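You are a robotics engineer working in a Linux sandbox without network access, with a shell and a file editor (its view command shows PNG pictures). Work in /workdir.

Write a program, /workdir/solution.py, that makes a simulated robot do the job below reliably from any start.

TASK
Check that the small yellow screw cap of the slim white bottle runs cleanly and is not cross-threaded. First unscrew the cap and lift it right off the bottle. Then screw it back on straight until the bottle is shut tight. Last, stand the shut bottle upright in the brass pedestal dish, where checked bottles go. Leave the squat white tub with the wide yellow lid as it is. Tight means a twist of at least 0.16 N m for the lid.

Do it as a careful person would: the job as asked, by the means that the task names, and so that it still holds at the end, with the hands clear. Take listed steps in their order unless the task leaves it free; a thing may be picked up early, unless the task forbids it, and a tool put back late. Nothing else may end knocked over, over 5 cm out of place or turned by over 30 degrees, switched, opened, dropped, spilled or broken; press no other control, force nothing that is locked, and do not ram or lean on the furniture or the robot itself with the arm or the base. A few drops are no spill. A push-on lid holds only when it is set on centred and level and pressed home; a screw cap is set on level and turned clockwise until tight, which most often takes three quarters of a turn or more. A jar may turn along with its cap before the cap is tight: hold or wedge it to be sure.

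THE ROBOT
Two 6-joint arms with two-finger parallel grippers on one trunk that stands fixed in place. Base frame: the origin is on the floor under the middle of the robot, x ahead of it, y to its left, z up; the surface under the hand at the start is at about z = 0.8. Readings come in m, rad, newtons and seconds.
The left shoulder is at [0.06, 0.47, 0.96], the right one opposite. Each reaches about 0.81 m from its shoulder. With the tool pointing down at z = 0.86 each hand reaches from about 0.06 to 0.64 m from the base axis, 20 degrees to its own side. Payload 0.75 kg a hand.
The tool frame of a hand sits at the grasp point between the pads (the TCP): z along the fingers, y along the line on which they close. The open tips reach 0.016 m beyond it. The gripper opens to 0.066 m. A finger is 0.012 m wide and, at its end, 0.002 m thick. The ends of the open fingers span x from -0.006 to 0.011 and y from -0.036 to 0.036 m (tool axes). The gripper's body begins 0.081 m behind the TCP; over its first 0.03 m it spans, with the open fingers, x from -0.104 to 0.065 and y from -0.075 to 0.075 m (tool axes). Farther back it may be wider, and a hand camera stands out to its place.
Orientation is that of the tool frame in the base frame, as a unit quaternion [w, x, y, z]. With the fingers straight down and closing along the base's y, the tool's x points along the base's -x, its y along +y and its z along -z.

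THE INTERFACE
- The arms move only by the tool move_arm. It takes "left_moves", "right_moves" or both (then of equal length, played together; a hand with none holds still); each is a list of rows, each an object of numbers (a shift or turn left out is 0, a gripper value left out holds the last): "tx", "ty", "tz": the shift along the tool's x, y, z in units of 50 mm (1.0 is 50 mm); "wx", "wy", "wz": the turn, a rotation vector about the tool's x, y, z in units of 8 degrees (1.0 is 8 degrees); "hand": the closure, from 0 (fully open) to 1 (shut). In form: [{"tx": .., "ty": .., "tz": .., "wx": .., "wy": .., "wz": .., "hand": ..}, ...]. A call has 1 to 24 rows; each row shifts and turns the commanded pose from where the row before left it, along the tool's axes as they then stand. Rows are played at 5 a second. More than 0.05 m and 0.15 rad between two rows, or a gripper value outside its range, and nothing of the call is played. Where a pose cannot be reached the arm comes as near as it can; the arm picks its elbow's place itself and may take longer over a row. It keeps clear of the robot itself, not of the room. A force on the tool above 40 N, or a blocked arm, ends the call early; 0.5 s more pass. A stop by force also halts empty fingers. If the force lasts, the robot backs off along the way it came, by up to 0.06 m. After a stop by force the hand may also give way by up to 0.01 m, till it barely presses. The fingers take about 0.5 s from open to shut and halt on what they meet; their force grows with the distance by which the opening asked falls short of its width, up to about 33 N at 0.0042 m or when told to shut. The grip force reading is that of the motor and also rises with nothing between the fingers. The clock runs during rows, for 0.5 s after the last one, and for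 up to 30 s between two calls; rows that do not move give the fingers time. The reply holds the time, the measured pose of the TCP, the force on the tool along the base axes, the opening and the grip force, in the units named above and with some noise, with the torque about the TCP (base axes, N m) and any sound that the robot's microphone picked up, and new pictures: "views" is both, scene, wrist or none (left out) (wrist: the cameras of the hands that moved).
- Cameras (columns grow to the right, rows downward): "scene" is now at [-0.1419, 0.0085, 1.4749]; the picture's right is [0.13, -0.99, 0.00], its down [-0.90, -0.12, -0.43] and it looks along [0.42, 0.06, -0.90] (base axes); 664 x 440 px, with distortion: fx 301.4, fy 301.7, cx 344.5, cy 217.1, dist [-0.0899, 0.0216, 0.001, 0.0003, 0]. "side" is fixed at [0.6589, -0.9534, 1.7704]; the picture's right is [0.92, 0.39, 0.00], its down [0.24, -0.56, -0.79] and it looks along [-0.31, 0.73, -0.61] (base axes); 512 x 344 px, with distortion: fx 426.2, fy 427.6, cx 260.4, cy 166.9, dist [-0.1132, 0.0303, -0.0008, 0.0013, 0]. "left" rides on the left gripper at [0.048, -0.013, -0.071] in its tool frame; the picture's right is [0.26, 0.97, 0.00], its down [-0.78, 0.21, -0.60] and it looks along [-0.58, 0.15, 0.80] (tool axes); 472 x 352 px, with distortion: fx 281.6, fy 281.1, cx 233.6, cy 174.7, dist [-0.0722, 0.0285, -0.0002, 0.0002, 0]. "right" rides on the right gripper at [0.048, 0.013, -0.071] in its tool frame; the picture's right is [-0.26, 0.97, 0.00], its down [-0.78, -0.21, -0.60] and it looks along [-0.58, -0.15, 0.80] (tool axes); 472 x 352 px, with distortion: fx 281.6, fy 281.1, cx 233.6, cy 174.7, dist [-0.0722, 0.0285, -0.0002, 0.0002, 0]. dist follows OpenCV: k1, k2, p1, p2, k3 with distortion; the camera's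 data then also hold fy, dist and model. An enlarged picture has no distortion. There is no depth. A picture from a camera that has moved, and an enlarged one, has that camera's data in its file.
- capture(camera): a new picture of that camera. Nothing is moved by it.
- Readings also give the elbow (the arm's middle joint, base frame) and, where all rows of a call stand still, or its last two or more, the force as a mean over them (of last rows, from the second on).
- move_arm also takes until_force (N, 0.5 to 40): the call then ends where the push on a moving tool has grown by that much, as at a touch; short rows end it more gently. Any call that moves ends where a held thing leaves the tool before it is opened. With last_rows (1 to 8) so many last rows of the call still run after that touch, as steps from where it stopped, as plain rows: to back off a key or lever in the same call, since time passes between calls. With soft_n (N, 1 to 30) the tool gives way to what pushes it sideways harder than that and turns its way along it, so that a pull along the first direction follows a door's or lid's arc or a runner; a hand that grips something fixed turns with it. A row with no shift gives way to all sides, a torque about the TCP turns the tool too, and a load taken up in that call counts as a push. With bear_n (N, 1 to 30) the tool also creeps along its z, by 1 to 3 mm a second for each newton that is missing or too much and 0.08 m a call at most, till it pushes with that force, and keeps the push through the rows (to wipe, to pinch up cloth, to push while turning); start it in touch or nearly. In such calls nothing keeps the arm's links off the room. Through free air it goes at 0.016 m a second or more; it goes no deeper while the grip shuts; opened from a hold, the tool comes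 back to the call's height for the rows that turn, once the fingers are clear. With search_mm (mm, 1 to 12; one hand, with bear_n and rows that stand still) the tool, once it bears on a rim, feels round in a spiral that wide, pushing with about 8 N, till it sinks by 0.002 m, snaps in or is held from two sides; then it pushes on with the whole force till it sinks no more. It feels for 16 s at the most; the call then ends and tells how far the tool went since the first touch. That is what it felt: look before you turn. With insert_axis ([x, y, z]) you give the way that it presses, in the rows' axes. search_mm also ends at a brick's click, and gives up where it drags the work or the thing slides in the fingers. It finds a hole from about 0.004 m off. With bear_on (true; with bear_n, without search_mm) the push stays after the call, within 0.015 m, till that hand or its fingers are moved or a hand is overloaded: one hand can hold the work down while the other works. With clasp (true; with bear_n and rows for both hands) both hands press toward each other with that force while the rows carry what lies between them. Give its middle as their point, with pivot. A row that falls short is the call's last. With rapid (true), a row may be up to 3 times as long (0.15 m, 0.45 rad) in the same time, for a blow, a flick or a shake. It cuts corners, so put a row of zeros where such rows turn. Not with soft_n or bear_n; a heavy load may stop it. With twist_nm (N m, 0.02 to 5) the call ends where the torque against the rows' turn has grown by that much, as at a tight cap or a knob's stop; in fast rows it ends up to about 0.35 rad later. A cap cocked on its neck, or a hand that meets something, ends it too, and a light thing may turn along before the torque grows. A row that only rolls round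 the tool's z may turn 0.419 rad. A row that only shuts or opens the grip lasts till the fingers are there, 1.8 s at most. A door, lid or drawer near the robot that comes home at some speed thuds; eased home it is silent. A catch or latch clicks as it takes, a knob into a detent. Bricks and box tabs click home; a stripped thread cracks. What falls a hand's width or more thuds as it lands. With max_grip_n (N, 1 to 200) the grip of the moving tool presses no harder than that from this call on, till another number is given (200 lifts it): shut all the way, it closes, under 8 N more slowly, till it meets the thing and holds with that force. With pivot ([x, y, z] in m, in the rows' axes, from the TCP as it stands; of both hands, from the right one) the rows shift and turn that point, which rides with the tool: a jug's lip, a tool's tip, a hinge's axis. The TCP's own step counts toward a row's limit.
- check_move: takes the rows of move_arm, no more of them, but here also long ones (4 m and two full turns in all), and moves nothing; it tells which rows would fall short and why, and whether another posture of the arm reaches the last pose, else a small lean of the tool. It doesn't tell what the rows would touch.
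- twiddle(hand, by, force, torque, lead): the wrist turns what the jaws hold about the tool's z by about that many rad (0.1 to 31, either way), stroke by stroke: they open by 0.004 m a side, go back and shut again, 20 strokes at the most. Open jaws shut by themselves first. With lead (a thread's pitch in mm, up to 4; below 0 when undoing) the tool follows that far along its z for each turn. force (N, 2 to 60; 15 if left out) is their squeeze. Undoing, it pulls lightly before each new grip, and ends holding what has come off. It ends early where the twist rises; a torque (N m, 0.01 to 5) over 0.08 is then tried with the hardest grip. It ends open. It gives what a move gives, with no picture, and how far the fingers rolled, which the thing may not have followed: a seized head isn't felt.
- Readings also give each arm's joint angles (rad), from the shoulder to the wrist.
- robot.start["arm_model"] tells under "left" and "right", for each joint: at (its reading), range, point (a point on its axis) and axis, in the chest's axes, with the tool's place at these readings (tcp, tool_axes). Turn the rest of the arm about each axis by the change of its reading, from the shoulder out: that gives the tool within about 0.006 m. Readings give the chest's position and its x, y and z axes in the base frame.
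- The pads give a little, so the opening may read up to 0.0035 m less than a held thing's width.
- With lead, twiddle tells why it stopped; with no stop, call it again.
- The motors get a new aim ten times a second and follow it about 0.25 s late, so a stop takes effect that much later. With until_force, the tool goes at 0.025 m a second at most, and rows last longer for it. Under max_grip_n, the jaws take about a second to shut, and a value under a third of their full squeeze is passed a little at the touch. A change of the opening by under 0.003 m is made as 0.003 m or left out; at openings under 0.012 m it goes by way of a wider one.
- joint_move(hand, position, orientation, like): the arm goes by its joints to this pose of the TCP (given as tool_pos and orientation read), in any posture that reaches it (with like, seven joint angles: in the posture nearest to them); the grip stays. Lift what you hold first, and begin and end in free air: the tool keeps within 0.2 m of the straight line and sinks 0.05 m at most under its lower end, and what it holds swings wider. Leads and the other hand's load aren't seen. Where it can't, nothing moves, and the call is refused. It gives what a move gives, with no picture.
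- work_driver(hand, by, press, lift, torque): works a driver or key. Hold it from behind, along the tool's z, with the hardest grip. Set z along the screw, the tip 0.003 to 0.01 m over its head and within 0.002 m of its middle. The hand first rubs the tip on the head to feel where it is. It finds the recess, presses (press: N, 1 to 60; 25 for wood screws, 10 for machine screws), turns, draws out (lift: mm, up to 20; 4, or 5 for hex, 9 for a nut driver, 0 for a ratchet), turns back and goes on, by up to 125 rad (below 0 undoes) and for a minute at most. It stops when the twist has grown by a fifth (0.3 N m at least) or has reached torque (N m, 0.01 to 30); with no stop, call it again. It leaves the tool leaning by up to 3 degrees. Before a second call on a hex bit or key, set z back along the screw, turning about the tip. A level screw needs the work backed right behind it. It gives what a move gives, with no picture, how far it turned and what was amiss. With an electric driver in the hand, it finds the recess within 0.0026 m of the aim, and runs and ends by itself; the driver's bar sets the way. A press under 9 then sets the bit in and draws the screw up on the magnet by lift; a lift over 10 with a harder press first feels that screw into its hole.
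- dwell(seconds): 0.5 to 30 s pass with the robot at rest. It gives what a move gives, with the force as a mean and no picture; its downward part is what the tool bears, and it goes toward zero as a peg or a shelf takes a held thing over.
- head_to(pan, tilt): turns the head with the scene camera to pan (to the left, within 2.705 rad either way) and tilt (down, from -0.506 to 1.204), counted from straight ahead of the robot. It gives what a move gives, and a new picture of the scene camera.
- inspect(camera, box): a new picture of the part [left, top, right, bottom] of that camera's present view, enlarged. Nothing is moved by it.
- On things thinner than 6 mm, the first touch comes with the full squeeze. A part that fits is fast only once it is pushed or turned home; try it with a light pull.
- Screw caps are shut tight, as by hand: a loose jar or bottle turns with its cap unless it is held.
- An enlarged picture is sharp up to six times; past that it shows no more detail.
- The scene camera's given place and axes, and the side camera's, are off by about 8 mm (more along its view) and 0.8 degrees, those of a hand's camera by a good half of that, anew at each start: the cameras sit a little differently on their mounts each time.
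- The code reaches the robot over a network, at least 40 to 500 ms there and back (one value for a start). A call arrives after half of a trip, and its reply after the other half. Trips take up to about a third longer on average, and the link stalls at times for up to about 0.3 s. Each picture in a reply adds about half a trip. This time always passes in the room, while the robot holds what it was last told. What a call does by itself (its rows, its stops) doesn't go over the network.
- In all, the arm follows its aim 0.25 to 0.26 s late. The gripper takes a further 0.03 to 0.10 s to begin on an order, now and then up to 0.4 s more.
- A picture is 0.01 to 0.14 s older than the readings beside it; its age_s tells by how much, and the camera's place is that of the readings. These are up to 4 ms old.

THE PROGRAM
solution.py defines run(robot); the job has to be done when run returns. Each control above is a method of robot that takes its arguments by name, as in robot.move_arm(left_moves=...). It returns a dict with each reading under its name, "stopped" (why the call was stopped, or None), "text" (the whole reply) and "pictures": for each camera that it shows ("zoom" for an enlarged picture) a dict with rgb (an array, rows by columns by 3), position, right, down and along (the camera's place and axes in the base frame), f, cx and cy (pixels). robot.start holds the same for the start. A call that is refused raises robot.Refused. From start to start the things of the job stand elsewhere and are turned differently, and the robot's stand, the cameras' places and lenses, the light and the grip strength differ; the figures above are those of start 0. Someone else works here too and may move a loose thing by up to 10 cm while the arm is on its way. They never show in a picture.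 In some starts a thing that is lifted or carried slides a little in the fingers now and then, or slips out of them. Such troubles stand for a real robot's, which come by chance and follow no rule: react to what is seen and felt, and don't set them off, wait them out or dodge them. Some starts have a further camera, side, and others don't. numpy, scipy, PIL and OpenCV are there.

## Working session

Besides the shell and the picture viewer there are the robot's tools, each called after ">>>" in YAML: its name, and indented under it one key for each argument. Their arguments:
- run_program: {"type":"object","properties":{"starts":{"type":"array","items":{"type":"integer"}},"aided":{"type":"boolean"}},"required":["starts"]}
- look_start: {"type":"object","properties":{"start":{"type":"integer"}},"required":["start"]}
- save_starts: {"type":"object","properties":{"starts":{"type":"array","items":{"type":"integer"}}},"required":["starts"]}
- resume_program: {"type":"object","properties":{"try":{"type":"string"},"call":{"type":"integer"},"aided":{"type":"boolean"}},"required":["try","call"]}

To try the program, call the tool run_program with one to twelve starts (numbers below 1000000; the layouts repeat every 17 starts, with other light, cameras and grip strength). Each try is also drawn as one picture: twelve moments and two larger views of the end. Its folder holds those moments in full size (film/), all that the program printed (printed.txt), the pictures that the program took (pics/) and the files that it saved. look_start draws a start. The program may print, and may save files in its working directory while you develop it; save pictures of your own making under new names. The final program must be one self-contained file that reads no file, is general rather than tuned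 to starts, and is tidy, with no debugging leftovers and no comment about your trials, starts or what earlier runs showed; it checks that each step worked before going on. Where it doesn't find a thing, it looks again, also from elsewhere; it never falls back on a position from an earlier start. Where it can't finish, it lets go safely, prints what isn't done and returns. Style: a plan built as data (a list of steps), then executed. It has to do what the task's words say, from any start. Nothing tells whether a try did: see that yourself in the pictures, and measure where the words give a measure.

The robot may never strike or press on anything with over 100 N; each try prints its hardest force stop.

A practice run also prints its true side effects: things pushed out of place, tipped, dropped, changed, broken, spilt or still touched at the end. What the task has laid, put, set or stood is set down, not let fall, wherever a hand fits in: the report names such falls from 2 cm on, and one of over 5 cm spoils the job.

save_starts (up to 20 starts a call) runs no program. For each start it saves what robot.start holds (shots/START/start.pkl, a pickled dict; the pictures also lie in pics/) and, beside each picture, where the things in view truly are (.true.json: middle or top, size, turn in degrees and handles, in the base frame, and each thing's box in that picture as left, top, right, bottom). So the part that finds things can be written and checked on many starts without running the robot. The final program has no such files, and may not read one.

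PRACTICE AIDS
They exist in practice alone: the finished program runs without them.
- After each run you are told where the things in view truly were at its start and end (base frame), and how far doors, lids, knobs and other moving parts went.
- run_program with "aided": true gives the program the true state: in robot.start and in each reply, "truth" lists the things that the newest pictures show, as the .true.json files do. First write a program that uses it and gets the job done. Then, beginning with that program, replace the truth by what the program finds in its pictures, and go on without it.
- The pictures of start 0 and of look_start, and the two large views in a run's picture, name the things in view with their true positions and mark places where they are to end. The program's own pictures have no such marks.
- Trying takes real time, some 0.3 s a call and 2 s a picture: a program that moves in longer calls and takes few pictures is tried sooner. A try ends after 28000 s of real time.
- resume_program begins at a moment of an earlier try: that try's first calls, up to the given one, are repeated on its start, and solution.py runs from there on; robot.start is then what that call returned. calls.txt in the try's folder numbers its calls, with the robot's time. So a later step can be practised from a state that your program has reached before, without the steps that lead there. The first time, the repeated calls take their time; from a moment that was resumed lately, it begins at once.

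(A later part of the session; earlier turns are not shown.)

```bash
cd /workdir/dev; wc -l p*.py; cat build.sh ctx.sh; cat p1_geom.py
```

```text
  167 p1_geom.py
  337 p2_vision.py
  250 p3_arm.py
   94 p4_plan.py
  419 p5_job.py
   21 plot.py
 1288 total
cd /workdir/dev; cat p[0-9]_*.py > core.py
#!/bin/sh
# ctx.sh RUN pattern before after
grep -v 'fit .*scene\|  spot' /workdir/runs/$1/out.txt | awk '/ fit /{k=$2; if(k==p){held=$0;next}} {if(held){print held;held=""}} / fit /{p=$2;held=$0;next} {print}' | grep -E -B$3 -A$4 -- "$2" | cut -c1-${5:-185}
"""Unscrew the slim bottle's cap, lift it off, screw it back on tight and stand the bottle in the dish.

One hand holds the bottle on the bench from the side while the other works the cap from above.
The joint readings are too coarse for this, so every approach is steered by fitting the outlines
of the bottle, its cap and the dish to enlarged pictures.  Units: metres, radians, newtons.
"""
from collections import namedtuple

import cv2
import numpy as np
from scipy.spatial.transform import Rotation

HANDS = ("left", "right")
UP = np.array([0.0, 0.0, 1.0])
LEVEL = np.array([1.0, 1.0, 0.0])
BENCH = 0.8
OPEN = 0.066


class Failed(Exception):
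    """A step could not be done."""


class Changed(Failed):
    """Things are not where they were thought to be; the step may be begun again."""


# ---------------------------------------------------------------- geometry

def turn(vector):
    return Rotation.from_rotvec(vector).as_matrix()


def turn_of(matrix):
    return Rotation.from_matrix(matrix).as_rotvec()


def about_y(angle):
    c, s = np.cos(angle), np.sin(angle)
    return np.array([[c, 0, s], [0, 1, 0], [-s, 0, c]])


def about_z(angle):
    c, s = np.cos(angle), np.sin(angle)
    return np.array([[c, -s, 0], [s, c, 0], [0, 0, 1]])


def frame(axes=np.eye(3), origin=(0, 0, 0)):
    pose = np.eye(4)
    pose[:3, :3], pose[:3, 3] = axes, origin
    return pose


def apply(pose, points):
    return np.asarray(points) @ pose[:3, :3].T + pose[:3, 3]


def shifted(pose, shift):
    return frame(pose[:3, :3], pose[:3, 3] + shift)


def nudged(pose, change, centre):
    """The pose shifted by change[:3] and turned by change[3:] about the point centre."""
    spin = turn(change[3:])
    return frame(spin @ pose[:3, :3], centre + spin @ (pose[:3, 3] - centre) + change[:3])


def swing(a, b):
    """The smallest turn that takes direction a to direction b."""
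    axis = np.cross(a, b)
    return turn(axis / max(norm(axis), 1e-9) * angle_between(a, b))


def angle_between(a, b):
    return np.arctan2(norm(np.cross(a, b)), np.dot(a, b))


def norm(vector):
    return float(np.linalg.norm(vector))


def heading(yaw):
    return np.array([np.cos(yaw), np.sin(yaw), 0.0])


def pointing(yaw, pitch):
    """Tool axes with the fingers heading along yaw, pitch below level, and closing level."""
    return about_z(yaw) @ about_y(np.pi / 2 + pitch)


def foot_of(pose, height):
    """Where the foot of a thing would be if it stood upright and kept its point at that height."""
    return apply(pose, height * UP) - height * UP


def miss(pose, goal):
    """The distance between two poses, with a turn counted as the arc that it gives at 5 cm."""
    return max(norm(pose[:3, 3] - goal[:3, 3]), 0.05 * norm(turn_of(pose[:3, :3].T @ goal[:3, :3])))


# ---------------------------------------------------------------- arm kinematics

UPPER_ARM, UPPER_BEND, FOREARM, HAND_LENGTH = 0.3059, 0.1974, 0.3, 0.1997
MIRROR = {"left": -1, "right": 1}


def shoulder(hand):
    return np.array([0.06, -0.47 * MIRROR[hand], 0.96])


def bearing(hand, place):
    return np.arctan2(place[1] - shoulder(hand)[1], place[0] - shoulder(hand)[0])


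def wrist_of(hand, pose):
    """Where the wrist lies from the shoulder at a tool pose."""
    return pose[:3, 3] - HAND_LENGTH * pose[:3, 2] - shoulder(hand)


def links(hand, q):
    """Elbow, wrist and tool pose at the joint angles q."""
    side = MIRROR[hand]
    waist = about_z(side * q[0])
    elbow = shoulder(hand) + (waist @ about_y(q[1] + UPPER_BEND))[:, 2] * UPPER_ARM
    forearm = waist @ about_y(q[1] + q[2])
    wrist = elbow + forearm[:, 2] * FOREARM
    axes = forearm @ about_z(side * q[3]) @ about_y(q[4]) @ about_z(side * q[5])
    return elbow, wrist, frame(axes, wrist + axes[:, 2] * HAND_LENGTH)


def solve(hand, pose, like=np.zeros(6)):
    """Joint angles for a tool pose, with the wrist nearest to like."""
    side = MIRROR[hand]
    wrist = wrist_of(hand, pose)
    span = np.clip(norm(wrist), 0.02, UPPER_ARM + FOREARM - 1e-6)
    waist = np.arctan2(wrist[1], wrist[0])
    lean = (np.arctan2(norm(wrist[:2]), wrist[2]) - UPPER_BEND
            - np.arccos((UPPER_ARM ** 2 + span ** 2 - FOREARM ** 2) / (2 * UPPER_ARM * span)))
    bend = np.pi + UPPER_BEND - np.arccos((UPPER_ARM ** 2 + FOREARM ** 2 - span ** 2) / (2 * UPPER_ARM * FOREARM))
    w = (about_z(waist) @ about_y(lean + bend)).T @ pose[:3, :3]
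    options = [np.array([side * waist, lean, bend, side * np.arctan2(s * w[1, 2], s * w[0, 2]),
                         s * np.arccos(np.clip(w[2, 2], -1, 1)), side * np.arctan2(s * w[2, 1], -s * w[2, 0])])
               for s in (1, -1)]
    return min(options, key=lambda q: np.abs(q - like)[3:5].sum())


def stance(hand, foot, back, height, pitch, veer, skew=np.eye(3)):
    """The tool pose that faces an upright thing, back from it and height above its foot.

    The fingers point pitch below level and veer to the left of the line from the shoulder.
    skew turns the tool as it is read into the tool as it truly is.  Unless they point down, it is
    the fingers as read that keep this heading, so that the forearm need not roll to mend the skew.
    """
    yaw = bearing(hand, foot) + veer
    if pitch < 1.3:
        fingers = about_z(-yaw) @ skew.T @ pointing(yaw, pitch)[:, 2]
        yaw -= np.arctan2(fingers[1], fingers[0])
    return frame(skew.T @ pointing(yaw, pitch), foot - back * heading(yaw) + height * UP)


def arc(hand, start, goal, share):
    """The pose part of the way from start to goal, on a path that swings round the shoulder."""
    angles = [bearing(hand, pose[:3, 3]) for pose in (start, goal)]
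    first, last = (np.linalg.inv(frame(about_z(angle), shoulder(hand))) @ pose for angle, pose in zip(angles, (start, goal)))
    between = frame(first[:3, :3] @ turn(share * turn_of(first[:3, :3].T @ last[:3, :3])),
                    first[:3, 3] + share * (last[:3, 3] - first[:3, 3]))
    return frame(about_z(angles[0] + share * (angles[1] - angles[0])), shoulder(hand)) @ between
```

```bash
cd /workdir/dev; cat p2_vision.py
```

```text
# ---------------------------------------------------------------- pictures and outlines

class View:
    """A picture together with the pose of its camera."""

    def __init__(self, picture, pose=None):
        self.rgb = picture["rgb"]
        self.smooth = cv2.GaussianBlur(self.rgb.astype(np.float32), (0, 0), 0.8)
        self.size = np.array(self.rgb.shape[1::-1])
        self.focal = np.array([picture["f"], picture.get("fy", picture["f"])])
        self.centre = np.array([picture["cx"], picture["cy"]])
        self.radial = picture.get("dist", (0, 0))[:2]
        if pose is None:
            u, _, v = np.linalg.svd(np.stack([picture["right"], picture["down"], picture["along"]], 1))
            pose = frame(u @ v, picture["position"])
        self.pose = pose

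    def shrunk(self, times):
        picture = {"rgb": cv2.resize(self.rgb, None, fx=1 / times, fy=1 / times, interpolation=cv2.INTER_AREA)}
        picture["f"], picture["fy"] = self.focal / times
        picture["cx"], picture["cy"] = (self.centre + 0.5) / times - 0.5
        return View(picture, self.pose)

    def local(self, points):
        return (np.asarray(points) - self.pose[:3, 3]) @ self.pose[:3, :3]

    def project(self, points):
        local = self.local(points)
        flat = local[..., :2] / np.maximum(local[..., 2:], 1e-3)
        r2 = np.minimum((flat ** 2).sum(-1, keepdims=True), 2.5)
        return flat * (1 + self.radial[0] * r2 + self.radial[1] * r2 ** 2) * self.focal + self.centre

    def ray(self, pixel):
        """The direction seen at a pixel, scaled to unit depth."""
        flat = bent = (np.asarray(pixel, float) - self.centre) / self.focal
        for _ in range(5):
            r2 = flat @ flat
            flat = bent / (1 + self.radial[0] * r2 + self.radial[1] * r2 ** 2)
        return self.pose[:3, :3] @ np.append(flat, 1.0)

    def on_level(self, point, height):
        """Where the line of sight through a point meets a level."""
        eye = self.pose[:3, 3]
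        return eye + (point - eye) * (height - eye[2]) / (point[2] - eye[2])

    def colours(self, pixels):
        pixels = pixels.astype(np.float32)
        return cv2.remap(self.smooth, pixels[..., 0], pixels[..., 1], cv2.INTER_LINEAR,
                         borderMode=cv2.BORDER_REPLICATE)

    def shows(self, pixels):
        return ((pixels > 4) & (pixels < self.size - 5)).all(-1)


def yellowness(rgb):
    red, green, blue = np.moveaxis(rgb, -1, 0)
    return (green - blue - 0.4 * np.abs(red - green)) / (green + blue + 20)


def yellow(rgb):
    return np.clip(yellowness(rgb), 0, 0.35)


def brass(rgb):
    return 2 * np.minimum(yellowness(rgb), 0.25) - 0.5 * np.log(rgb.mean(-1) + 40)


def yellow_edge(inner, outer):
    return (yellowness(inner) - yellowness(outer)) / 0.12


def dark_edge(inner, outer):
    inner, outer = inner.mean(-1), outer.mean(-1)
    return np.log((outer + 15) / (inner + 15)) * np.clip(1.4 - inner / 130, 0.1, 1) / 0.3


def any_edge(inner, outer):
    step = np.log((outer + 25) / (inner + 25))
    grey = step.mean(-1, keepdims=True)
    return np.sqrt(grey[..., 0] ** 2 + 4 * ((step - grey) ** 2).sum(-1)) / 0.1


def cap_edge(inner, outer):
    return np.maximum(yellow_edge(inner, outer), np.minimum(any_edge(inner, outer) / 2, 0.8))


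class Lathe:
    """A round thing made of convex parts, each a profile of (radius, height) and a kind of edge.

    Only the heights within a part's span give true edges; the rest is where it joins the next part.
    """

    def __init__(self, *parts):
        angles = np.linspace(0, 2 * np.pi, 96, endpoint=False)
        self.parts = [(np.array([(r * np.cos(a), r * np.sin(a), z) for r, z in profile for a in angles]), edge, span)
                      for profile, edge, span in parts]
        self.points = np.concatenate([part[0] for part in self.parts])
        self.middle = np.array([0, 0, (self.points[:, 2].min() + self.points[:, 2].max()) / 2])

    def outline(self, view, pose):
        """For each part: its visible outline points, their outward normals in the picture, its edge."""
        eye = apply(np.linalg.inv(pose), view.pose[:3, 3])
        flats = [view.project(apply(pose, part[0])).astype(np.float32) for part in self.parts]
        rings = [cv2.convexHull(flat, returnPoints=False)[:, 0] for flat in flats]
        gaps = [abs(eye[2] - np.clip(eye[2], part[0][:, 2].min(), part[0][:, 2].max())) for part in self.parts]
        result = []
        for (points, edge, span), flat, ring, gap in zip(self.parts, flats, rings, gaps):
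            ring = np.append(ring, ring[0])
            sides = np.diff(flat[ring], axis=0)
            lengths = np.linalg.norm(sides, axis=1) + 1e-6
            run = np.append(0, np.cumsum(lengths))
            at = np.linspace(0, run[-1], 80, endpoint=False)
            side = np.searchsorted(run, at, "right") - 1
            spots = np.stack([np.interp(at, run, points[ring, k]) for k in range(3)], 1)
            normals = (sides / lengths[:, None])[side] @ np.array([[0, -1], [1, 0]])
            pixels = view.project(apply(pose, spots))
            keep = view.shows(pixels) & (spots[:, 2] >= span[0]) & (spots[:, 2] <= span[1])
            for other_flat, other_ring, other_gap in zip(flats, rings, gaps):
                if other_gap < gap:
                    keep &= [cv2.pointPolygonTest(other_flat[other_ring], tuple(p), True) < -3 for p in pixels]
            result.append((spots[keep], normals[keep], edge))
        return result


class Fingers:
    """The edges of both fingertips as the hand's own camera sees them, in the tool frame."""

    def __init__(self, opening):
        points, ways = [], []
        for side in (1, -1):
            flip = np.array([1, side, 1])
            near, far = np.array([0.0084, opening / 2, 0.0155]), np.array([-0.0014, opening / 2, 0.0155])
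            for start, way, first, last, sense in (
                    (near + (0, 0.0021, 0), np.array([0.204, 0.424, -1]) * 0.03, 0.06, 1.0, -1),
                    (near, far - near, 0.2, 0.8, 1),
                    (far, np.array([-0.356, 0.097, -1]) * 0.03, 0.06, 1.0, 1)):
                points += [(start + t * way) * flip for t in np.linspace(first, last, 14)]
                ways += [way * flip * sense * side] * 14
        self.points, self.ways = np.array(points), np.array(ways)

    def outline(self, view, pose):
        pixels = view.project(apply(pose, self.points))
        along = view.project(apply(pose, self.points + 0.01 * self.ways)) - pixels
        normals = along / np.linalg.norm(along, axis=1, keepdims=True) @ np.array([[0, 1], [-1, 0]])
        keep = view.shows(pixels)
        return [(self.points[keep], normals[keep], dark_edge)]


WHOLE = (-1, 1)
CAP_RIM, CAP_MIDDLE, NECK_TOP, DISH_SEAT = 0.1186, 0.127, 0.133, 0.06
BODY_PART = ([(0.0218, 0), (0.0241, 0.0035), (0.0241, 0.084), (0.0233, 0.0914), (0.0132, 0.1082)],
             any_edge, (-1, 0.107))
NECK_PART = ([(0.0113, 0.1083), (0.0113, 0.1185)], any_edge, (0.112, 0.117))
CAP_PART = ([(0.0137, CAP_RIM), (0.0137, 0.1196), (0.0134, 0.1335), (0.0129, 0.1354), (0.012, 0.1361)],
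            cap_edge, WHOLE)
BOTTLE = Lathe(BODY_PART, NECK_PART, CAP_PART)
OPEN_BOTTLE = Lathe(BODY_PART, ([(0.01085, 0.1255), (0.01085, 0.1256)], any_edge, WHOLE))
CAP = Lathe(CAP_PART)
DISH = Lathe(([(0.0336, 0), (0.0336, 0.003)], dark_edge, WHOLE),
             ([(0.02, 0.05), (0.0628, 0.078), (0.0628, 0.079)], dark_edge, WHOLE))
LID_PART = ([(0.035, 0.043), (0.0348, 0.0515), (0.0335, 0.053)], cap_edge, WHOLE)
TUB = Lathe(([(0.0305, 0), (0.0315, 0.004), (0.0315, 0.043)], any_edge, (-1, 0.04)), LID_PART)
TUB_LID = Lathe(LID_PART)


def edge_profiles(view, pixels, normals, edge, reach):
    """Along each normal: the offsets tried, the edge strength (0 to 1) and the colour slope there."""
    offsets = np.arange(-reach - 1.5, reach + 1.6, 0.5)
    colours = view.colours(pixels[:, None] + offsets[:, None] * normals[:, None])
    strength = np.maximum(edge(colours[:, :-6], colours[:, 6:]), 0) ** 2
    slope = np.linalg.norm(colours[:, 4:-2] - colours[:, 2:-4], axis=-1)
    return offsets[3:-3], strength / (1 + strength), slope


def consensus(lever, offsets, strength, slope, change, spread):
    """The pose step that lays most of the outline on edges, from random sets of edge peaks."""
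    random = np.random.default_rng(0)
    peaks = strength * (slope >= np.roll(slope, 1, 1)) * (slope >= np.roll(slope, -1, 1))
    odds = (peaks ** 2).ravel() + 1e-9
    rows, columns = np.unravel_index(random.choice(odds.size, (2500, 6), p=odds / odds.sum()), peaks.shape)
    picked = lever[rows]
    steps = np.linalg.solve(picked.transpose(0, 2, 1) @ picked + np.diag(spread ** -2.0),
                            (picked * offsets[columns][..., None]).sum(1)[..., None]
                            - (change / spread ** 2)[:, None])[..., 0]
    support = np.pad(cv2.GaussianBlur(cv2.dilate(peaks, np.ones((1, 7))), (9, 1), 2), ((0, 0), (1, 1)))

    def merit(trials):
        index = np.clip(np.rint((trials @ lever.T - offsets[0]) * 2).astype(int) + 1, 0, len(offsets) + 1)
        return support[np.arange(len(lever)), index].sum(1) - 0.5 * (((change + trials) / spread) ** 2).sum(1)

    steps = np.vstack([steps[np.argsort(-merit(steps))[:40]], np.zeros(6)])
    for width in (4.0, 2.5, 1.5):
        near = peaks * np.exp(-0.5 * ((offsets - (steps @ lever.T)[..., None]) / width) ** 2)
        weight, target = near.max(-1), offsets[near.argmax(-1)]
        weighted = lever.T * weight[:, None]
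        steps = np.linalg.solve(weighted @ lever + np.diag(spread ** -2.0),
                                weighted @ target[..., None] - (change / spread ** 2)[:, None])[..., 0]
    return steps[np.argmax(merit(steps))]


def polish(lever, offsets, strength, slope, change, spread):
    """A robust least-squares step to the nearest edges, and how well each point then agrees."""
    found = offsets[np.argmax(strength * np.sqrt(slope) * np.exp(-0.5 * (offsets / offsets[-1]) ** 2), 1)]
    for _ in range(3):
        pull = slope ** 2 * np.exp(-0.5 * ((offsets - found[:, None]) / 1.2) ** 2) + 1e-9
        found = (pull * offsets).sum(1) / pull.sum(1)
    clear = np.clip(4 * strength[np.arange(len(found)), np.rint((found - offsets[0]) * 2).astype(int)], 0, 1)
    step = np.zeros(6)
    for _ in range(6):
        weighted = lever.T * clear / (1 + (found - lever @ step) ** 2) ** 2
        step = np.linalg.solve(weighted @ lever + np.diag(spread ** -2.0), weighted @ found - change / spread ** 2)
    return step, clear * (np.abs(found - lever @ step) < 1.5)


def fit(view, shape, guess, centre, shift, tilt, reaches=(24, 8)):
    """Lay a shape's outline on the picture's edges, starting from a guess that may be off by
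    about shift and by about tilt round the point centre.

    Gives the pose and, for each part, the share of its visible outline that lies on edges.
    """
    spread = np.append(np.broadcast_to(shift, 3), np.broadcast_to(tilt, 3))
    change = np.zeros(6)
    for reach, wide in [(reach, True) for reach in reaches] + [(4, False)] * 3:
        pose = nudged(guess, change, centre)
        parts = shape.outline(view, pose)
        points, normals = (np.concatenate([part[k] for part in parts]) for k in (0, 1))
        if len(points) < 15:
            return pose, np.zeros(len(parts))
        pixels = view.project(apply(pose, points))
        lever = np.stack([((view.project(apply(nudged(guess, change + 1e-6 * unit, centre), points)) - pixels)
                           * normals).sum(1) / 1e-6 for unit in np.eye(6)], 1)
        profiles = [edge_profiles(view, view.project(apply(pose, spots)), across, edge, reach)
                    for spots, across, edge in parts if len(spots)]
        evidence = (lever, profiles[0][0], *(np.concatenate([p[k] for p in profiles]) for k in (1, 2)), change, spread)
        if wide:
            change = change + consensus(*evidence)
        else:
            step, agree = polish(*evidence)
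            change = change + step
    shares = np.split(agree, np.cumsum([len(part[0]) for part in parts])[:-1])
    return nudged(guess, change, centre), np.array([share.sum() / max(len(share), 12) for share in shares])


def blob_guesses(view, shape, guess, feature, within, scales=(0.88, 1.0, 1.13), count=2):
    """Guesses moved to where a patch of the shape's size stands out most in the feature picture."""
    middle = apply(guess, shape.middle)
    spot, depth = view.project(middle), view.local(middle)[2]
    hull = cv2.convexHull((view.project(apply(guess, shape.points)) - spot).astype(np.float32))[:, 0]
    shrink = max(1.0, np.abs(hull).max() / 16)
    small = cv2.resize(feature, None, fx=1 / shrink, fy=1 / shrink, interpolation=cv2.INTER_AREA)
    stands_out = []
    for scale in scales:
        inner, outer = np.zeros((2, 51, 51), np.float32)
        for patch, grown in ((inner, 1.0), (outer, 1.3)):
            cv2.fillConvexPoly(patch, np.rint((hull * scale * grown / shrink + 25) * 16).astype(np.int32), 1, shift=4)
        ring = outer - inner
        stands_out.append(cv2.filter2D(small, -1, inner / inner.sum() - ring / ring.sum()))
    stands_out = np.array(stands_out)
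    pixels = (np.stack(np.meshgrid(*map(np.arange, small.shape[::-1])), -1) + 0.5) * shrink - 0.5
    stands_out -= 0.05 * (np.linalg.norm(pixels - spot, axis=-1) * depth / view.focal[0] / within) ** 2
    guesses = []
    for _ in range(count):
        k, row, column = np.unravel_index(stands_out.argmax(), stands_out.shape)
        guesses.append(shifted(guess, view.pose[:3, 3] + view.ray(pixels[row, column]) * depth / scales[k] - middle))
        stands_out[:, max(row - 10, 0):row + 11, max(column - 10, 0):column + 11] = -9
    return guesses


def find_bottle(view, guess, within=0.03, tilt=0.06):
    """The pose of the capped bottle near a guess, or None."""
    best, best_share = None, 0.5
    for start in blob_guesses(view, CAP, guess, yellow(view.smooth), within) + [guess]:
        middle = apply(start, CAP.middle)
        pose, (body, _, cap) = fit(view, BOTTLE, start, middle, 0.08 * view.local(middle)[2], (tilt, tilt, 1e-4))
        share = 0.6 * body + 0.4 * cap
        if share > best_share and body > 0.35 and (share > 0.8 or is_yellow(view, CAP, pose)):
            best, best_share = pose, share
    return best


def is_yellow(view, shape, pose):
    """Whether a good part of what the shape covers in the picture is yellow; glare makes it paler."""
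    rgb = view.colours(view.project(apply(pose, shape.middle + 0.8 * (shape.points - shape.middle)))[None])
    return np.mean(yellowness(rgb) > np.where(rgb[..., 1] > 245, 0.1, 0.19)) > 0.25


def find_dish(view, guess):
    """The pose of the dish near a guess, or None.  The picture is made coarse so that the scallops blur."""
    middle = apply(guess, (0, 0, 0.07))
    coarse = view.shrunk(0.0025 * view.focal[0] / view.local(middle)[2])
    pose, (foot, rim) = fit(coarse, DISH, guess, middle, 0.012, (0.02, 0.02, 1e-4), reaches=(10, 4))
    return pose if 0.3 * foot + 0.7 * rim > 0.55 else None


def find_tub(view, guess):
    """The pose of the tub near a guess, or None."""
    middle = apply(guess, TUB.middle)
    coarse = view.shrunk(0.0012 * view.focal[0] / view.local(middle)[2])
    pose, (_, lid) = fit(coarse, TUB, guess, middle, 0.012, (0.02, 0.02, 1e-4), reaches=(14, 5))
    return pose if lid > 0.55 and is_yellow(view, TUB_LID, pose) else None


def find_mount(view, opening):
    """The camera's true pose in the tool frame, from a view that is placed in the tool frame; or None."""
    tool, (share,) = fit(view, Fingers(opening), frame(), view.pose[:3, 3], 0.005, 0.005, reaches=(45, 10))
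    return np.linalg.inv(tool) @ view.pose if share > 0.7 else None


def sightings(view, look, height, hole, radius, count):
    """Places on the bench where a disc or ring at that height stands out most from what is round it."""
    cell = radius / 5
    grid = np.stack(np.meshgrid(np.arange(0.1, 0.75, cell), np.arange(-0.75, 0.75, cell), [BENCH + height]), -1)[:, :, 0]
    pixels = view.project(grid)
    feature = look(view.colours(pixels))
    across, down = np.meshgrid(np.arange(-9, 10), np.arange(-9, 10))
    apart, way = np.hypot(across, down), np.arctan2(down, across)
    ring = (apart > 6) & (apart < 9)
    patches = [(apart >= hole / cell) & (apart < 4.9)] + [ring & (np.cos(way - k * np.pi / 4) > 0.9) for k in range(8)]
    inner, *sectors = [cv2.filter2D(feature, -1, patch / patch.sum()) for patch in patches]
    stands_out = np.where(view.shows(pixels), inner - np.sort(sectors, 0)[-4:].mean(0), -9)
    places = []
    for _ in range(count):
        row, column = np.unravel_index(stands_out.argmax(), stands_out.shape)
        places.append(grid[row, column] - height * UP)
        stands_out[np.linalg.norm(grid - grid[row, column], axis=-1) < max(2 * radius, 0.05)] = -9
    return places


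def bench_front(view, x):
    """How near to the robot the bench top reaches, coming from x: the first edge that runs right across."""
    xs = np.arange(x - 0.025, 0.1, -0.004)
    grid = np.stack(np.meshgrid(xs, np.arange(-0.3, 0.3, 0.01), [BENCH]), -1)[:, :, 0]
    colours = view.colours(view.project(grid))
    steps = np.median(any_edge(colours[:, :-5], colours[:, 5:]), 0)
    return xs[2 + np.argmax(steps > 2)]
```

```bash
cd /workdir/dev; cat p3_arm.py
```

```text
# ---------------------------------------------------------------- the robot

class Rig:
    """The robot's controls and its latest readings."""

    def __init__(self, robot):
        self.robot = robot
        self.readings = robot.start

    def call(self, control, **arguments):
        try:
            reply = getattr(self.robot, control)(**arguments)
        except self.robot.Refused as refusal:
            raise Failed(f"the robot refused {control}: {refusal}") from refusal
        if "left_tool_pos" in reply:
            self.readings = reply
        return reply

    def enlarge(self, camera, wide, point, half):
        """An enlarged view of what lies within half of a point of the wide view."""
        extent = wide.size / 2 * np.clip(2 * half * wide.focal[1] / wide.local(point)[2] / wide.size[1], 0.1, 1)
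        middle = np.clip(wide.project(point), extent, wide.size - extent)
        box = [int(round(edge)) for edge in (*(middle - extent), *(middle + extent))]
        return View(self.call("inspect", camera=camera, box=box)["pictures"]["zoom"], wide.pose)


class Arm:
    """One arm.  Its poses are those of the readings; aim is the pose that it was last told to take."""

    def __init__(self, rig, hand):
        self.rig, self.hand = rig, hand
        self.aim = self.pose
        self.lens = View(rig.readings["pictures"][hand])
        self.mount = np.linalg.inv(self.pose) @ self.lens.pose
        self.droop = np.eye(3)
        self.parked = False

    def reading(self, name):
        return np.array(self.rig.readings[f"{self.hand}_{name}"])

    @property
    def pose(self):
        return frame(Rotation.from_quat(np.roll(self.reading("orientation"), -1)).as_matrix(), self.reading("tool_pos"))

    @property
    def waist(self):
        return about_z(MIRROR[self.hand] * self.reading("joint angles")[0])

    @property
    def skew(self):
        """The turn from the tool as it is read to the tool as it truly is: the droop, which swings with the arm."""
        return self.waist @ self.droop @ self.waist.T

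    @property
    def true_pose(self):
        return frame(self.skew @ self.pose[:3, :3], self.pose[:3, 3])

    @property
    def joints(self):
        return solve(self.hand, self.pose, np.delete(self.reading("joint angles"), 2))

    @property
    def width(self):
        return float(self.reading("gripper_width"))

    @property
    def twist(self):
        """How hard the hand is turning clockwise, as seen from behind it."""
        return -float(self.reading("moment") @ self.pose[:3, 2])

    def play(self, rows, **options):
        self.parked = False
        for first in range(0, len(rows), 24):
            self.heed(self.rig.call("move_arm", **{f"{self.hand}_moves": rows[first:first + 24]}, **options))

    def heed(self, reply):
        if reply["stopped"] or "out of reach" in reply["text"]:
            self.aim = self.pose
            raise Changed(f"the {self.hand} arm was {reply['stopped'] or 'out of reach'}")

    def move(self, goal, stride=0.02, rest=0):
        """Shift the aim to goal in even rows, then stand still for rest rows."""
        start, self.aim = self.aim, goal
        count = int(max(norm(goal[:3, 3] - start[:3, 3]) / stride, miss(frame(start[:3, :3]), frame(goal[:3, :3])) / 0.006)) + 1
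        path = [arc(self.hand, start, goal, k / count) for k in range(count + 1)]
        steps = [np.linalg.inv(before) @ after for before, after in zip(path, path[1:])]
        rows = [np.append(step[:3, 3] / 0.05, turn_of(step[:3, :3]) / np.radians(8)).tolist() for step in steps]
        self.play([dict(zip(("tx", "ty", "tz", "wx", "wy", "wz"), row)) for row in rows] + [{}] * rest)

    def grip(self, width, force=200):
        self.play([{"hand": 1 - width / OPEN}], max_grip_n=force)

    def rise_to(self, height):
        """Go straight up to a height, or up and toward the shoulder if the arm is too short for that."""
        if self.pose[2, 3] < height:
            goal = shifted(self.aim, (height - self.pose[2, 3]) * UP)
            inward = -0.005 * heading(bearing(self.hand, goal[:3, 3]))
            while norm(wrist_of(self.hand, goal)) > 0.56:
                goal = shifted(goal, inward)
            self.move(goal)

    def park(self):
        """Go up and out of the head camera's way, pointing down."""
        if self.parked:
            return
        self.rise_to(1.03)
        goal = frame(pointing(0, np.pi / 2), shoulder(self.hand) + (0.24, -0.03 * MIRROR[self.hand], 0.14))
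        reply = self.rig.call("joint_move", hand=self.hand, position=goal[:3, 3].tolist(),
                              orientation=np.roll(Rotation.from_matrix(goal[:3, :3]).as_quat(), 1).tolist(),
                              like=np.insert(solve(self.hand, goal), 2, 0).tolist())
        self.heed(reply)
        self.aim, self.droop, self.parked = goal, np.eye(3), True

    def slack(self, q):
        """How far friction and weight leave each joint beyond its aim, after it rose and after it fell."""
        elbow, _, pose = links(self.hand, q)
        outward = heading(MIRROR[self.hand] * q[0])
        load = pose[:3, 3] - 0.15 * pose[:3, 2]
        levers = [abs((load - joint) @ outward) for joint in (shoulder(self.hand), elbow)]
        return (np.array([-2, 2.5, 1, -2, -2, -3]) / 1000,
                np.array([2, 3 + 75 * levers[0], 48 * levers[1], 2, 3, 3]) / 1000)

    def aim_for(self, goal):
        """The aim that should bring the joints to rest at goal."""
        if norm(wrist_of(self.hand, goal)) > UPPER_ARM + FOREARM - 0.002:
            raise Changed(f"the {self.hand} hand cannot reach its place")
        q = self.joints
        wanted = solve(self.hand, goal, q)
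        low, high = self.slack(wanted)
        lag, way = q - solve(self.hand, self.aim, q), wanted - q
        near = np.abs(way) < 0.03
        low, high = np.where(near, np.minimum(lag, low), low), np.where(near, np.maximum(lag, high), high)
        idle = np.abs(way) < np.array([0.8, 0.8, 1, 2.5, 1.5, 6]) / 1000
        return links(self.hand, wanted - np.where(idle, lag, np.where(way > 0, low, high)))[2]

    def resting(self, share=0.5):
        """The aim that leaves the joints where they are: ready to sink at share 0, ready to rise at share 1."""
        q = self.joints
        low, high = self.slack(q)
        return links(self.hand, q - low - (high - low) * np.array([0.5, share, 0.5, 0.5, 0.5, 0.5]))[2]

    def reach(self, goal, within=0.004, stride=0.02, tries=4):
        """Bring the reading of the tool to goal in spite of the joints' friction."""
        for _ in range(tries):
            self.move(self.aim_for(goal), stride, rest=3)
            if miss(self.pose, goal) < within:
                break

    def descend(self, goal, heights):
        """Come straight down through these heights above goal; tells whether something stopped the hand."""
        self.move(self.aim_for(shifted(goal, heights[0] * UP)))
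        self.move(self.aim_for(shifted(goal, heights[1] * UP)), rest=2)
        lag = self.pose[:3, 3] - self.aim[:3, 3]
        for height in heights[2:]:
            self.move(frame(self.aim[:3, :3], goal[:3, 3] + height * UP - lag), rest=3)
            if height < 0.007 and self.pose[2, 3] > goal[2, 3] + height + 0.0022:
                return True
            lag = (lag + self.pose[:3, 3] - self.aim[:3, 3]) / 2
        return False

    def look(self, point, half):
        """An enlarged view round a point from the hand's camera."""
        self.lens.pose = self.true_pose @ self.mount
        return self.rig.enlarge(self.hand, self.lens, point, half)

    def plumb(self, seen, axis=UP):
        """Learn the hand's droop from a thing whose true axis is known; gives the thing's corrected pose."""
        spin = swing(seen[:3, 2], axis)
        self.droop = self.waist.T @ spin @ self.skew @ self.waist
        return nudged(seen, np.append(np.zeros(3), turn_of(spin)), self.pose[:3, 3])

    def calibrate(self):
        """Find how the camera truly sits on the hand, from its view of the fingertips."""
        mounts = []
        for width in (0.03, 0.048, OPEN):
            self.grip(width)
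            self.lens.pose = self.mount
            mounts.append(find_mount(self.rig.enlarge(self.hand, self.lens, 0.005 * UP, 0.045), self.width))
        mounts = [mount for mount in mounts if mount is not None]
        if not mounts:
            raise Failed(f"the {self.hand} camera does not show its fingers")
        self.mount = min(mounts, key=lambda mount: sum(miss(mount, other) for other in mounts))


Thing = namedtuple("Thing", "name patch find face half radius height")
THE_BOTTLE = Thing("bottle", (yellow, 0.128, 0, 0.014), find_bottle, 0.05, 0.1, 0.024, 0.136)
THE_DISH = Thing("dish", (brass, 0.072, 0, 0.06), find_dish, 0.07, 0.11, 0.066, 0.079)
THE_TUB = Thing("tub", (yellow, 0.051, 0.026, 0.036), find_tub, 0.05, 0.08, 0.036, 0.053)
THINGS = (THE_BOTTLE, THE_DISH, THE_TUB)


class Head:
    """The scene camera, and where the things stand on the bench as far as it has seen."""

    GAZES = ((0.0, 0.9), (0.45, 0.9), (-0.45, 0.9), (0.0, 0.7), (0.0, 1.1))

    def __init__(self, rig):
        self.rig = rig
        self.picture = self.wide = None
        self.offset = np.zeros(3)
        self.places = {}

    def gaze(self, pan, tilt):
        self.picture = self.rig.call("head_to", pan=pan, tilt=tilt)["pictures"]["scene"]
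        self.correct(np.zeros(3))

    def correct(self, shift):
        """Allow for the camera showing everything off by shift."""
        self.offset = self.offset + shift
        self.places = {thing: place + shift for thing, place in self.places.items()}
        self.wide = View(self.picture, shifted(View(self.picture).pose, self.offset))

    def see(self, thing, foot):
        """The pose of a thing whose foot is about there, taking the height of the foot as known; or None."""
        view = self.rig.enlarge("scene", self.wide, foot + thing.height / 2 * UP, thing.half)
        seen = thing.find(view, frame(origin=foot))
        if seen is None:
            return None
        face = apply(seen, thing.face * UP)
        return shifted(seen, view.on_level(face, face[2] + foot[2] - seen[2, 3]) - face)

    def spot(self, thing):
        """Look for a thing where it last stood, then wherever something looks like it; tells whether it was seen."""
        seen = self.see(thing, self.places[thing]) if thing in self.places else None
        if seen is None:
            self.picture = self.rig.call("capture", camera="scene")["pictures"]["scene"]
            self.correct(np.zeros(3))
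            for place in sightings(self.wide, *thing.patch, count=4):
                seen = self.see(thing, place)
                if seen is not None:
                    break
        if seen is not None:
            self.places[thing] = seen[:3, 3]
        return seen is not None

    def survey(self, things=THINGS):
        """Find things, turning the head about for those that are not seen at once."""
        for gaze in self.GAZES:
            self.gaze(*gaze)
            things = [thing for thing in things if not self.spot(thing)]
            if not things:
                return
        raise Failed("not found on the bench: " + ", ".join(thing.name for thing in things))

    def moved(self, things):
        """Look again at things that may be hidden; tells whether one of them is seen to have moved."""
        before = dict(self.places)
        return any([self.spot(thing) and norm(self.places[thing] - before[thing]) > 0.012 for thing in things])
```

```bash
cd /workdir/dev; cat p4_plan.py
```

```text
# ---------------------------------------------------------------- choosing hands and places

CAP_GRIP, CAP_LOOK, DOWN = 0.133, 0.215, np.pi / 2
CRUISE = BENCH + 0.105
MOVING_COST = 2.0
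BODY_WIDTH, CAP_WIDTH = 0.0465, 0.027
Grip = namedtuple("Grip", "pitch veer height width cost")
HOLD_GRIPS = [Grip(np.radians(15), np.radians(veer), 0.064, BODY_WIDTH, abs(veer) / 120)
              for veer in (0, 30, -30, 42, -42, 54, -54, 66, -66, 78, -78)]
CARRY_GRIPS = [Grip(np.radians(pitch), np.radians(veer), height, width, cost + abs(veer) / 80)
               for pitch in (30, 45, 60) for veer in (0, 40, -40)
               for height, width, cost in ((0.064, BODY_WIDTH, 0), (0.129, CAP_WIDTH, 1.5))]
HAND_BALLS = np.array([(x, side * y, z, radius) for side in (1, -1) for x, y, z, radius in (
    (0.004, 0.035, 0.005, 0.012), (0, 0.045, -0.03, 0.019), (0, 0.052, -0.065, 0.025), (0, 0.05, -0.097, 0.028),
    (0.042, 0.008, -0.088, 0.026), (-0.075, 0, -0.115, 0.038), (0, 0, -0.15, 0.04), (0, 0, -0.2, 0.045))])


def approach(grip):
    """The stops on the way to a grip from the side, each as (back, height, pitch, veer)."""
    pitch, veer, height = grip[:3]
    return [(0.14 * np.cos(pitch), 0.17, min(pitch + np.radians(30), np.radians(60)), veer),
            (0.01 + 0.07 * np.cos(pitch), max(height, 0.085 + 0.03 * np.sin(pitch)), pitch, veer),
            (0.045, height, pitch, veer), (0.002, height, pitch, veer)]


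def delivery(grip, foot):
    """The stops of lifting or lowering the bottle and of drawing back from it."""
    pitch, veer, height = grip[:3]
    return [(0, height + CRUISE - foot[2], pitch, veer), (0, height, pitch, veer),
            (0.045 * np.cos(pitch), height + 0.045 * np.sin(pitch), pitch, veer)]


def squeeze(room, least, ample):
    """A cost that is nothing with ample room, 2 at the least room, and endless below that."""
    return np.inf if room < least else 2 * max((ample - room) / (ample - least), 0) ** 2


def awkwardness(hand, foot, stops, obstacles):
    """How near these stops come to the ends of the arm's reach and to the obstacles."""
    poses = [stance(hand, foot, *stop) for stop in stops]
    spans = [norm(wrist_of(hand, pose)) for pose in poses]
    ahead = min(wrist_of(hand, pose) @ heading(bearing(hand, foot)) for pose in poses)
    cost = squeeze(-max(spans), -0.588, -0.555) + squeeze(min(spans), 0.14, 0.22) + squeeze(ahead, 0.06, 0.12)
    balls = np.concatenate([apply(pose, HAND_BALLS[:, :3]) for pose in poses])
    for thing, place in obstacles.items():
        beside = np.maximum(np.hypot(*(balls - place)[:, :2].T) - thing.radius, 0)
        above = np.maximum(balls[:, 2] - BENCH - thing.height, 0)
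        cost += squeeze((np.hypot(beside, above) - np.tile(HAND_BALLS[:, 3], len(poses))).min(), 0.004, 0.03)
    return cost


def best_roles(foot, obstacles):
    """(cost, holding hand, its grip, cap hand) for working the cap where the bottle stands."""
    above = {hand: awkwardness(hand, foot, [(0, CAP_LOOK, DOWN, 0)], {}) for hand in HANDS}
    return min((above[capper] if above[capper] == np.inf else
                above[capper] + grip.cost + awkwardness(holder, foot, approach(grip), obstacles), holder, grip, capper)
               for holder, capper in (HANDS, HANDS[::-1]) for grip in HOLD_GRIPS)


def pick_costs(foot, obstacles):
    """For each hand and grip, the cost of picking the bottle up where it stands."""
    return {(hand, grip): grip.cost + awkwardness(hand, foot, approach(grip) + delivery(grip, foot), obstacles)
            for hand in HANDS for grip in CARRY_GRIPS}


def best_carrier(picks, target, obstacles):
    """(cost, hand, grip) for taking the bottle to target, given the costs of picking it up."""
    return min((cost if cost == np.inf else cost + awkwardness(hand, target, delivery(grip, target), obstacles),
                hand, grip) for (hand, grip), cost in picks.items())


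def free_places(start, obstacles, front):
    """(cost, place) for the free places on the bench, the best first: near start and well clear of the obstacles.

    Only the strip between the bench's front edge and the things themselves is taken to be free.
    """
    depth = max(np.median([place[0] for place in (start, *obstacles.values())]) + 0.01, front + 0.1)
    places = [np.array([x, y, BENCH]) for x in np.arange(front + 0.055, depth, 0.02) for y in np.arange(-0.4, 0.41, 0.02)]
    costs = [2 * norm((place - start)[:2]) + sum(squeeze(norm((place - other)[:2]) - thing.radius, 0.05, 0.09)
                                                 for thing, other in obstacles.items()) for place in places]
    return [(costs[k], places[k]) for k in np.argsort(costs) if costs[k] < np.inf]


def cheapest(options, *extras, limit=np.inf):
    """The place of least cost below limit among sorted (cost, place) options, with extra costs added; or None."""
    best = None
    for cost, place in options:
        for extra in extras:
            cost += extra(place) if cost < limit else 0
        if cost < limit:
            best, limit = place, cost
    return best
```

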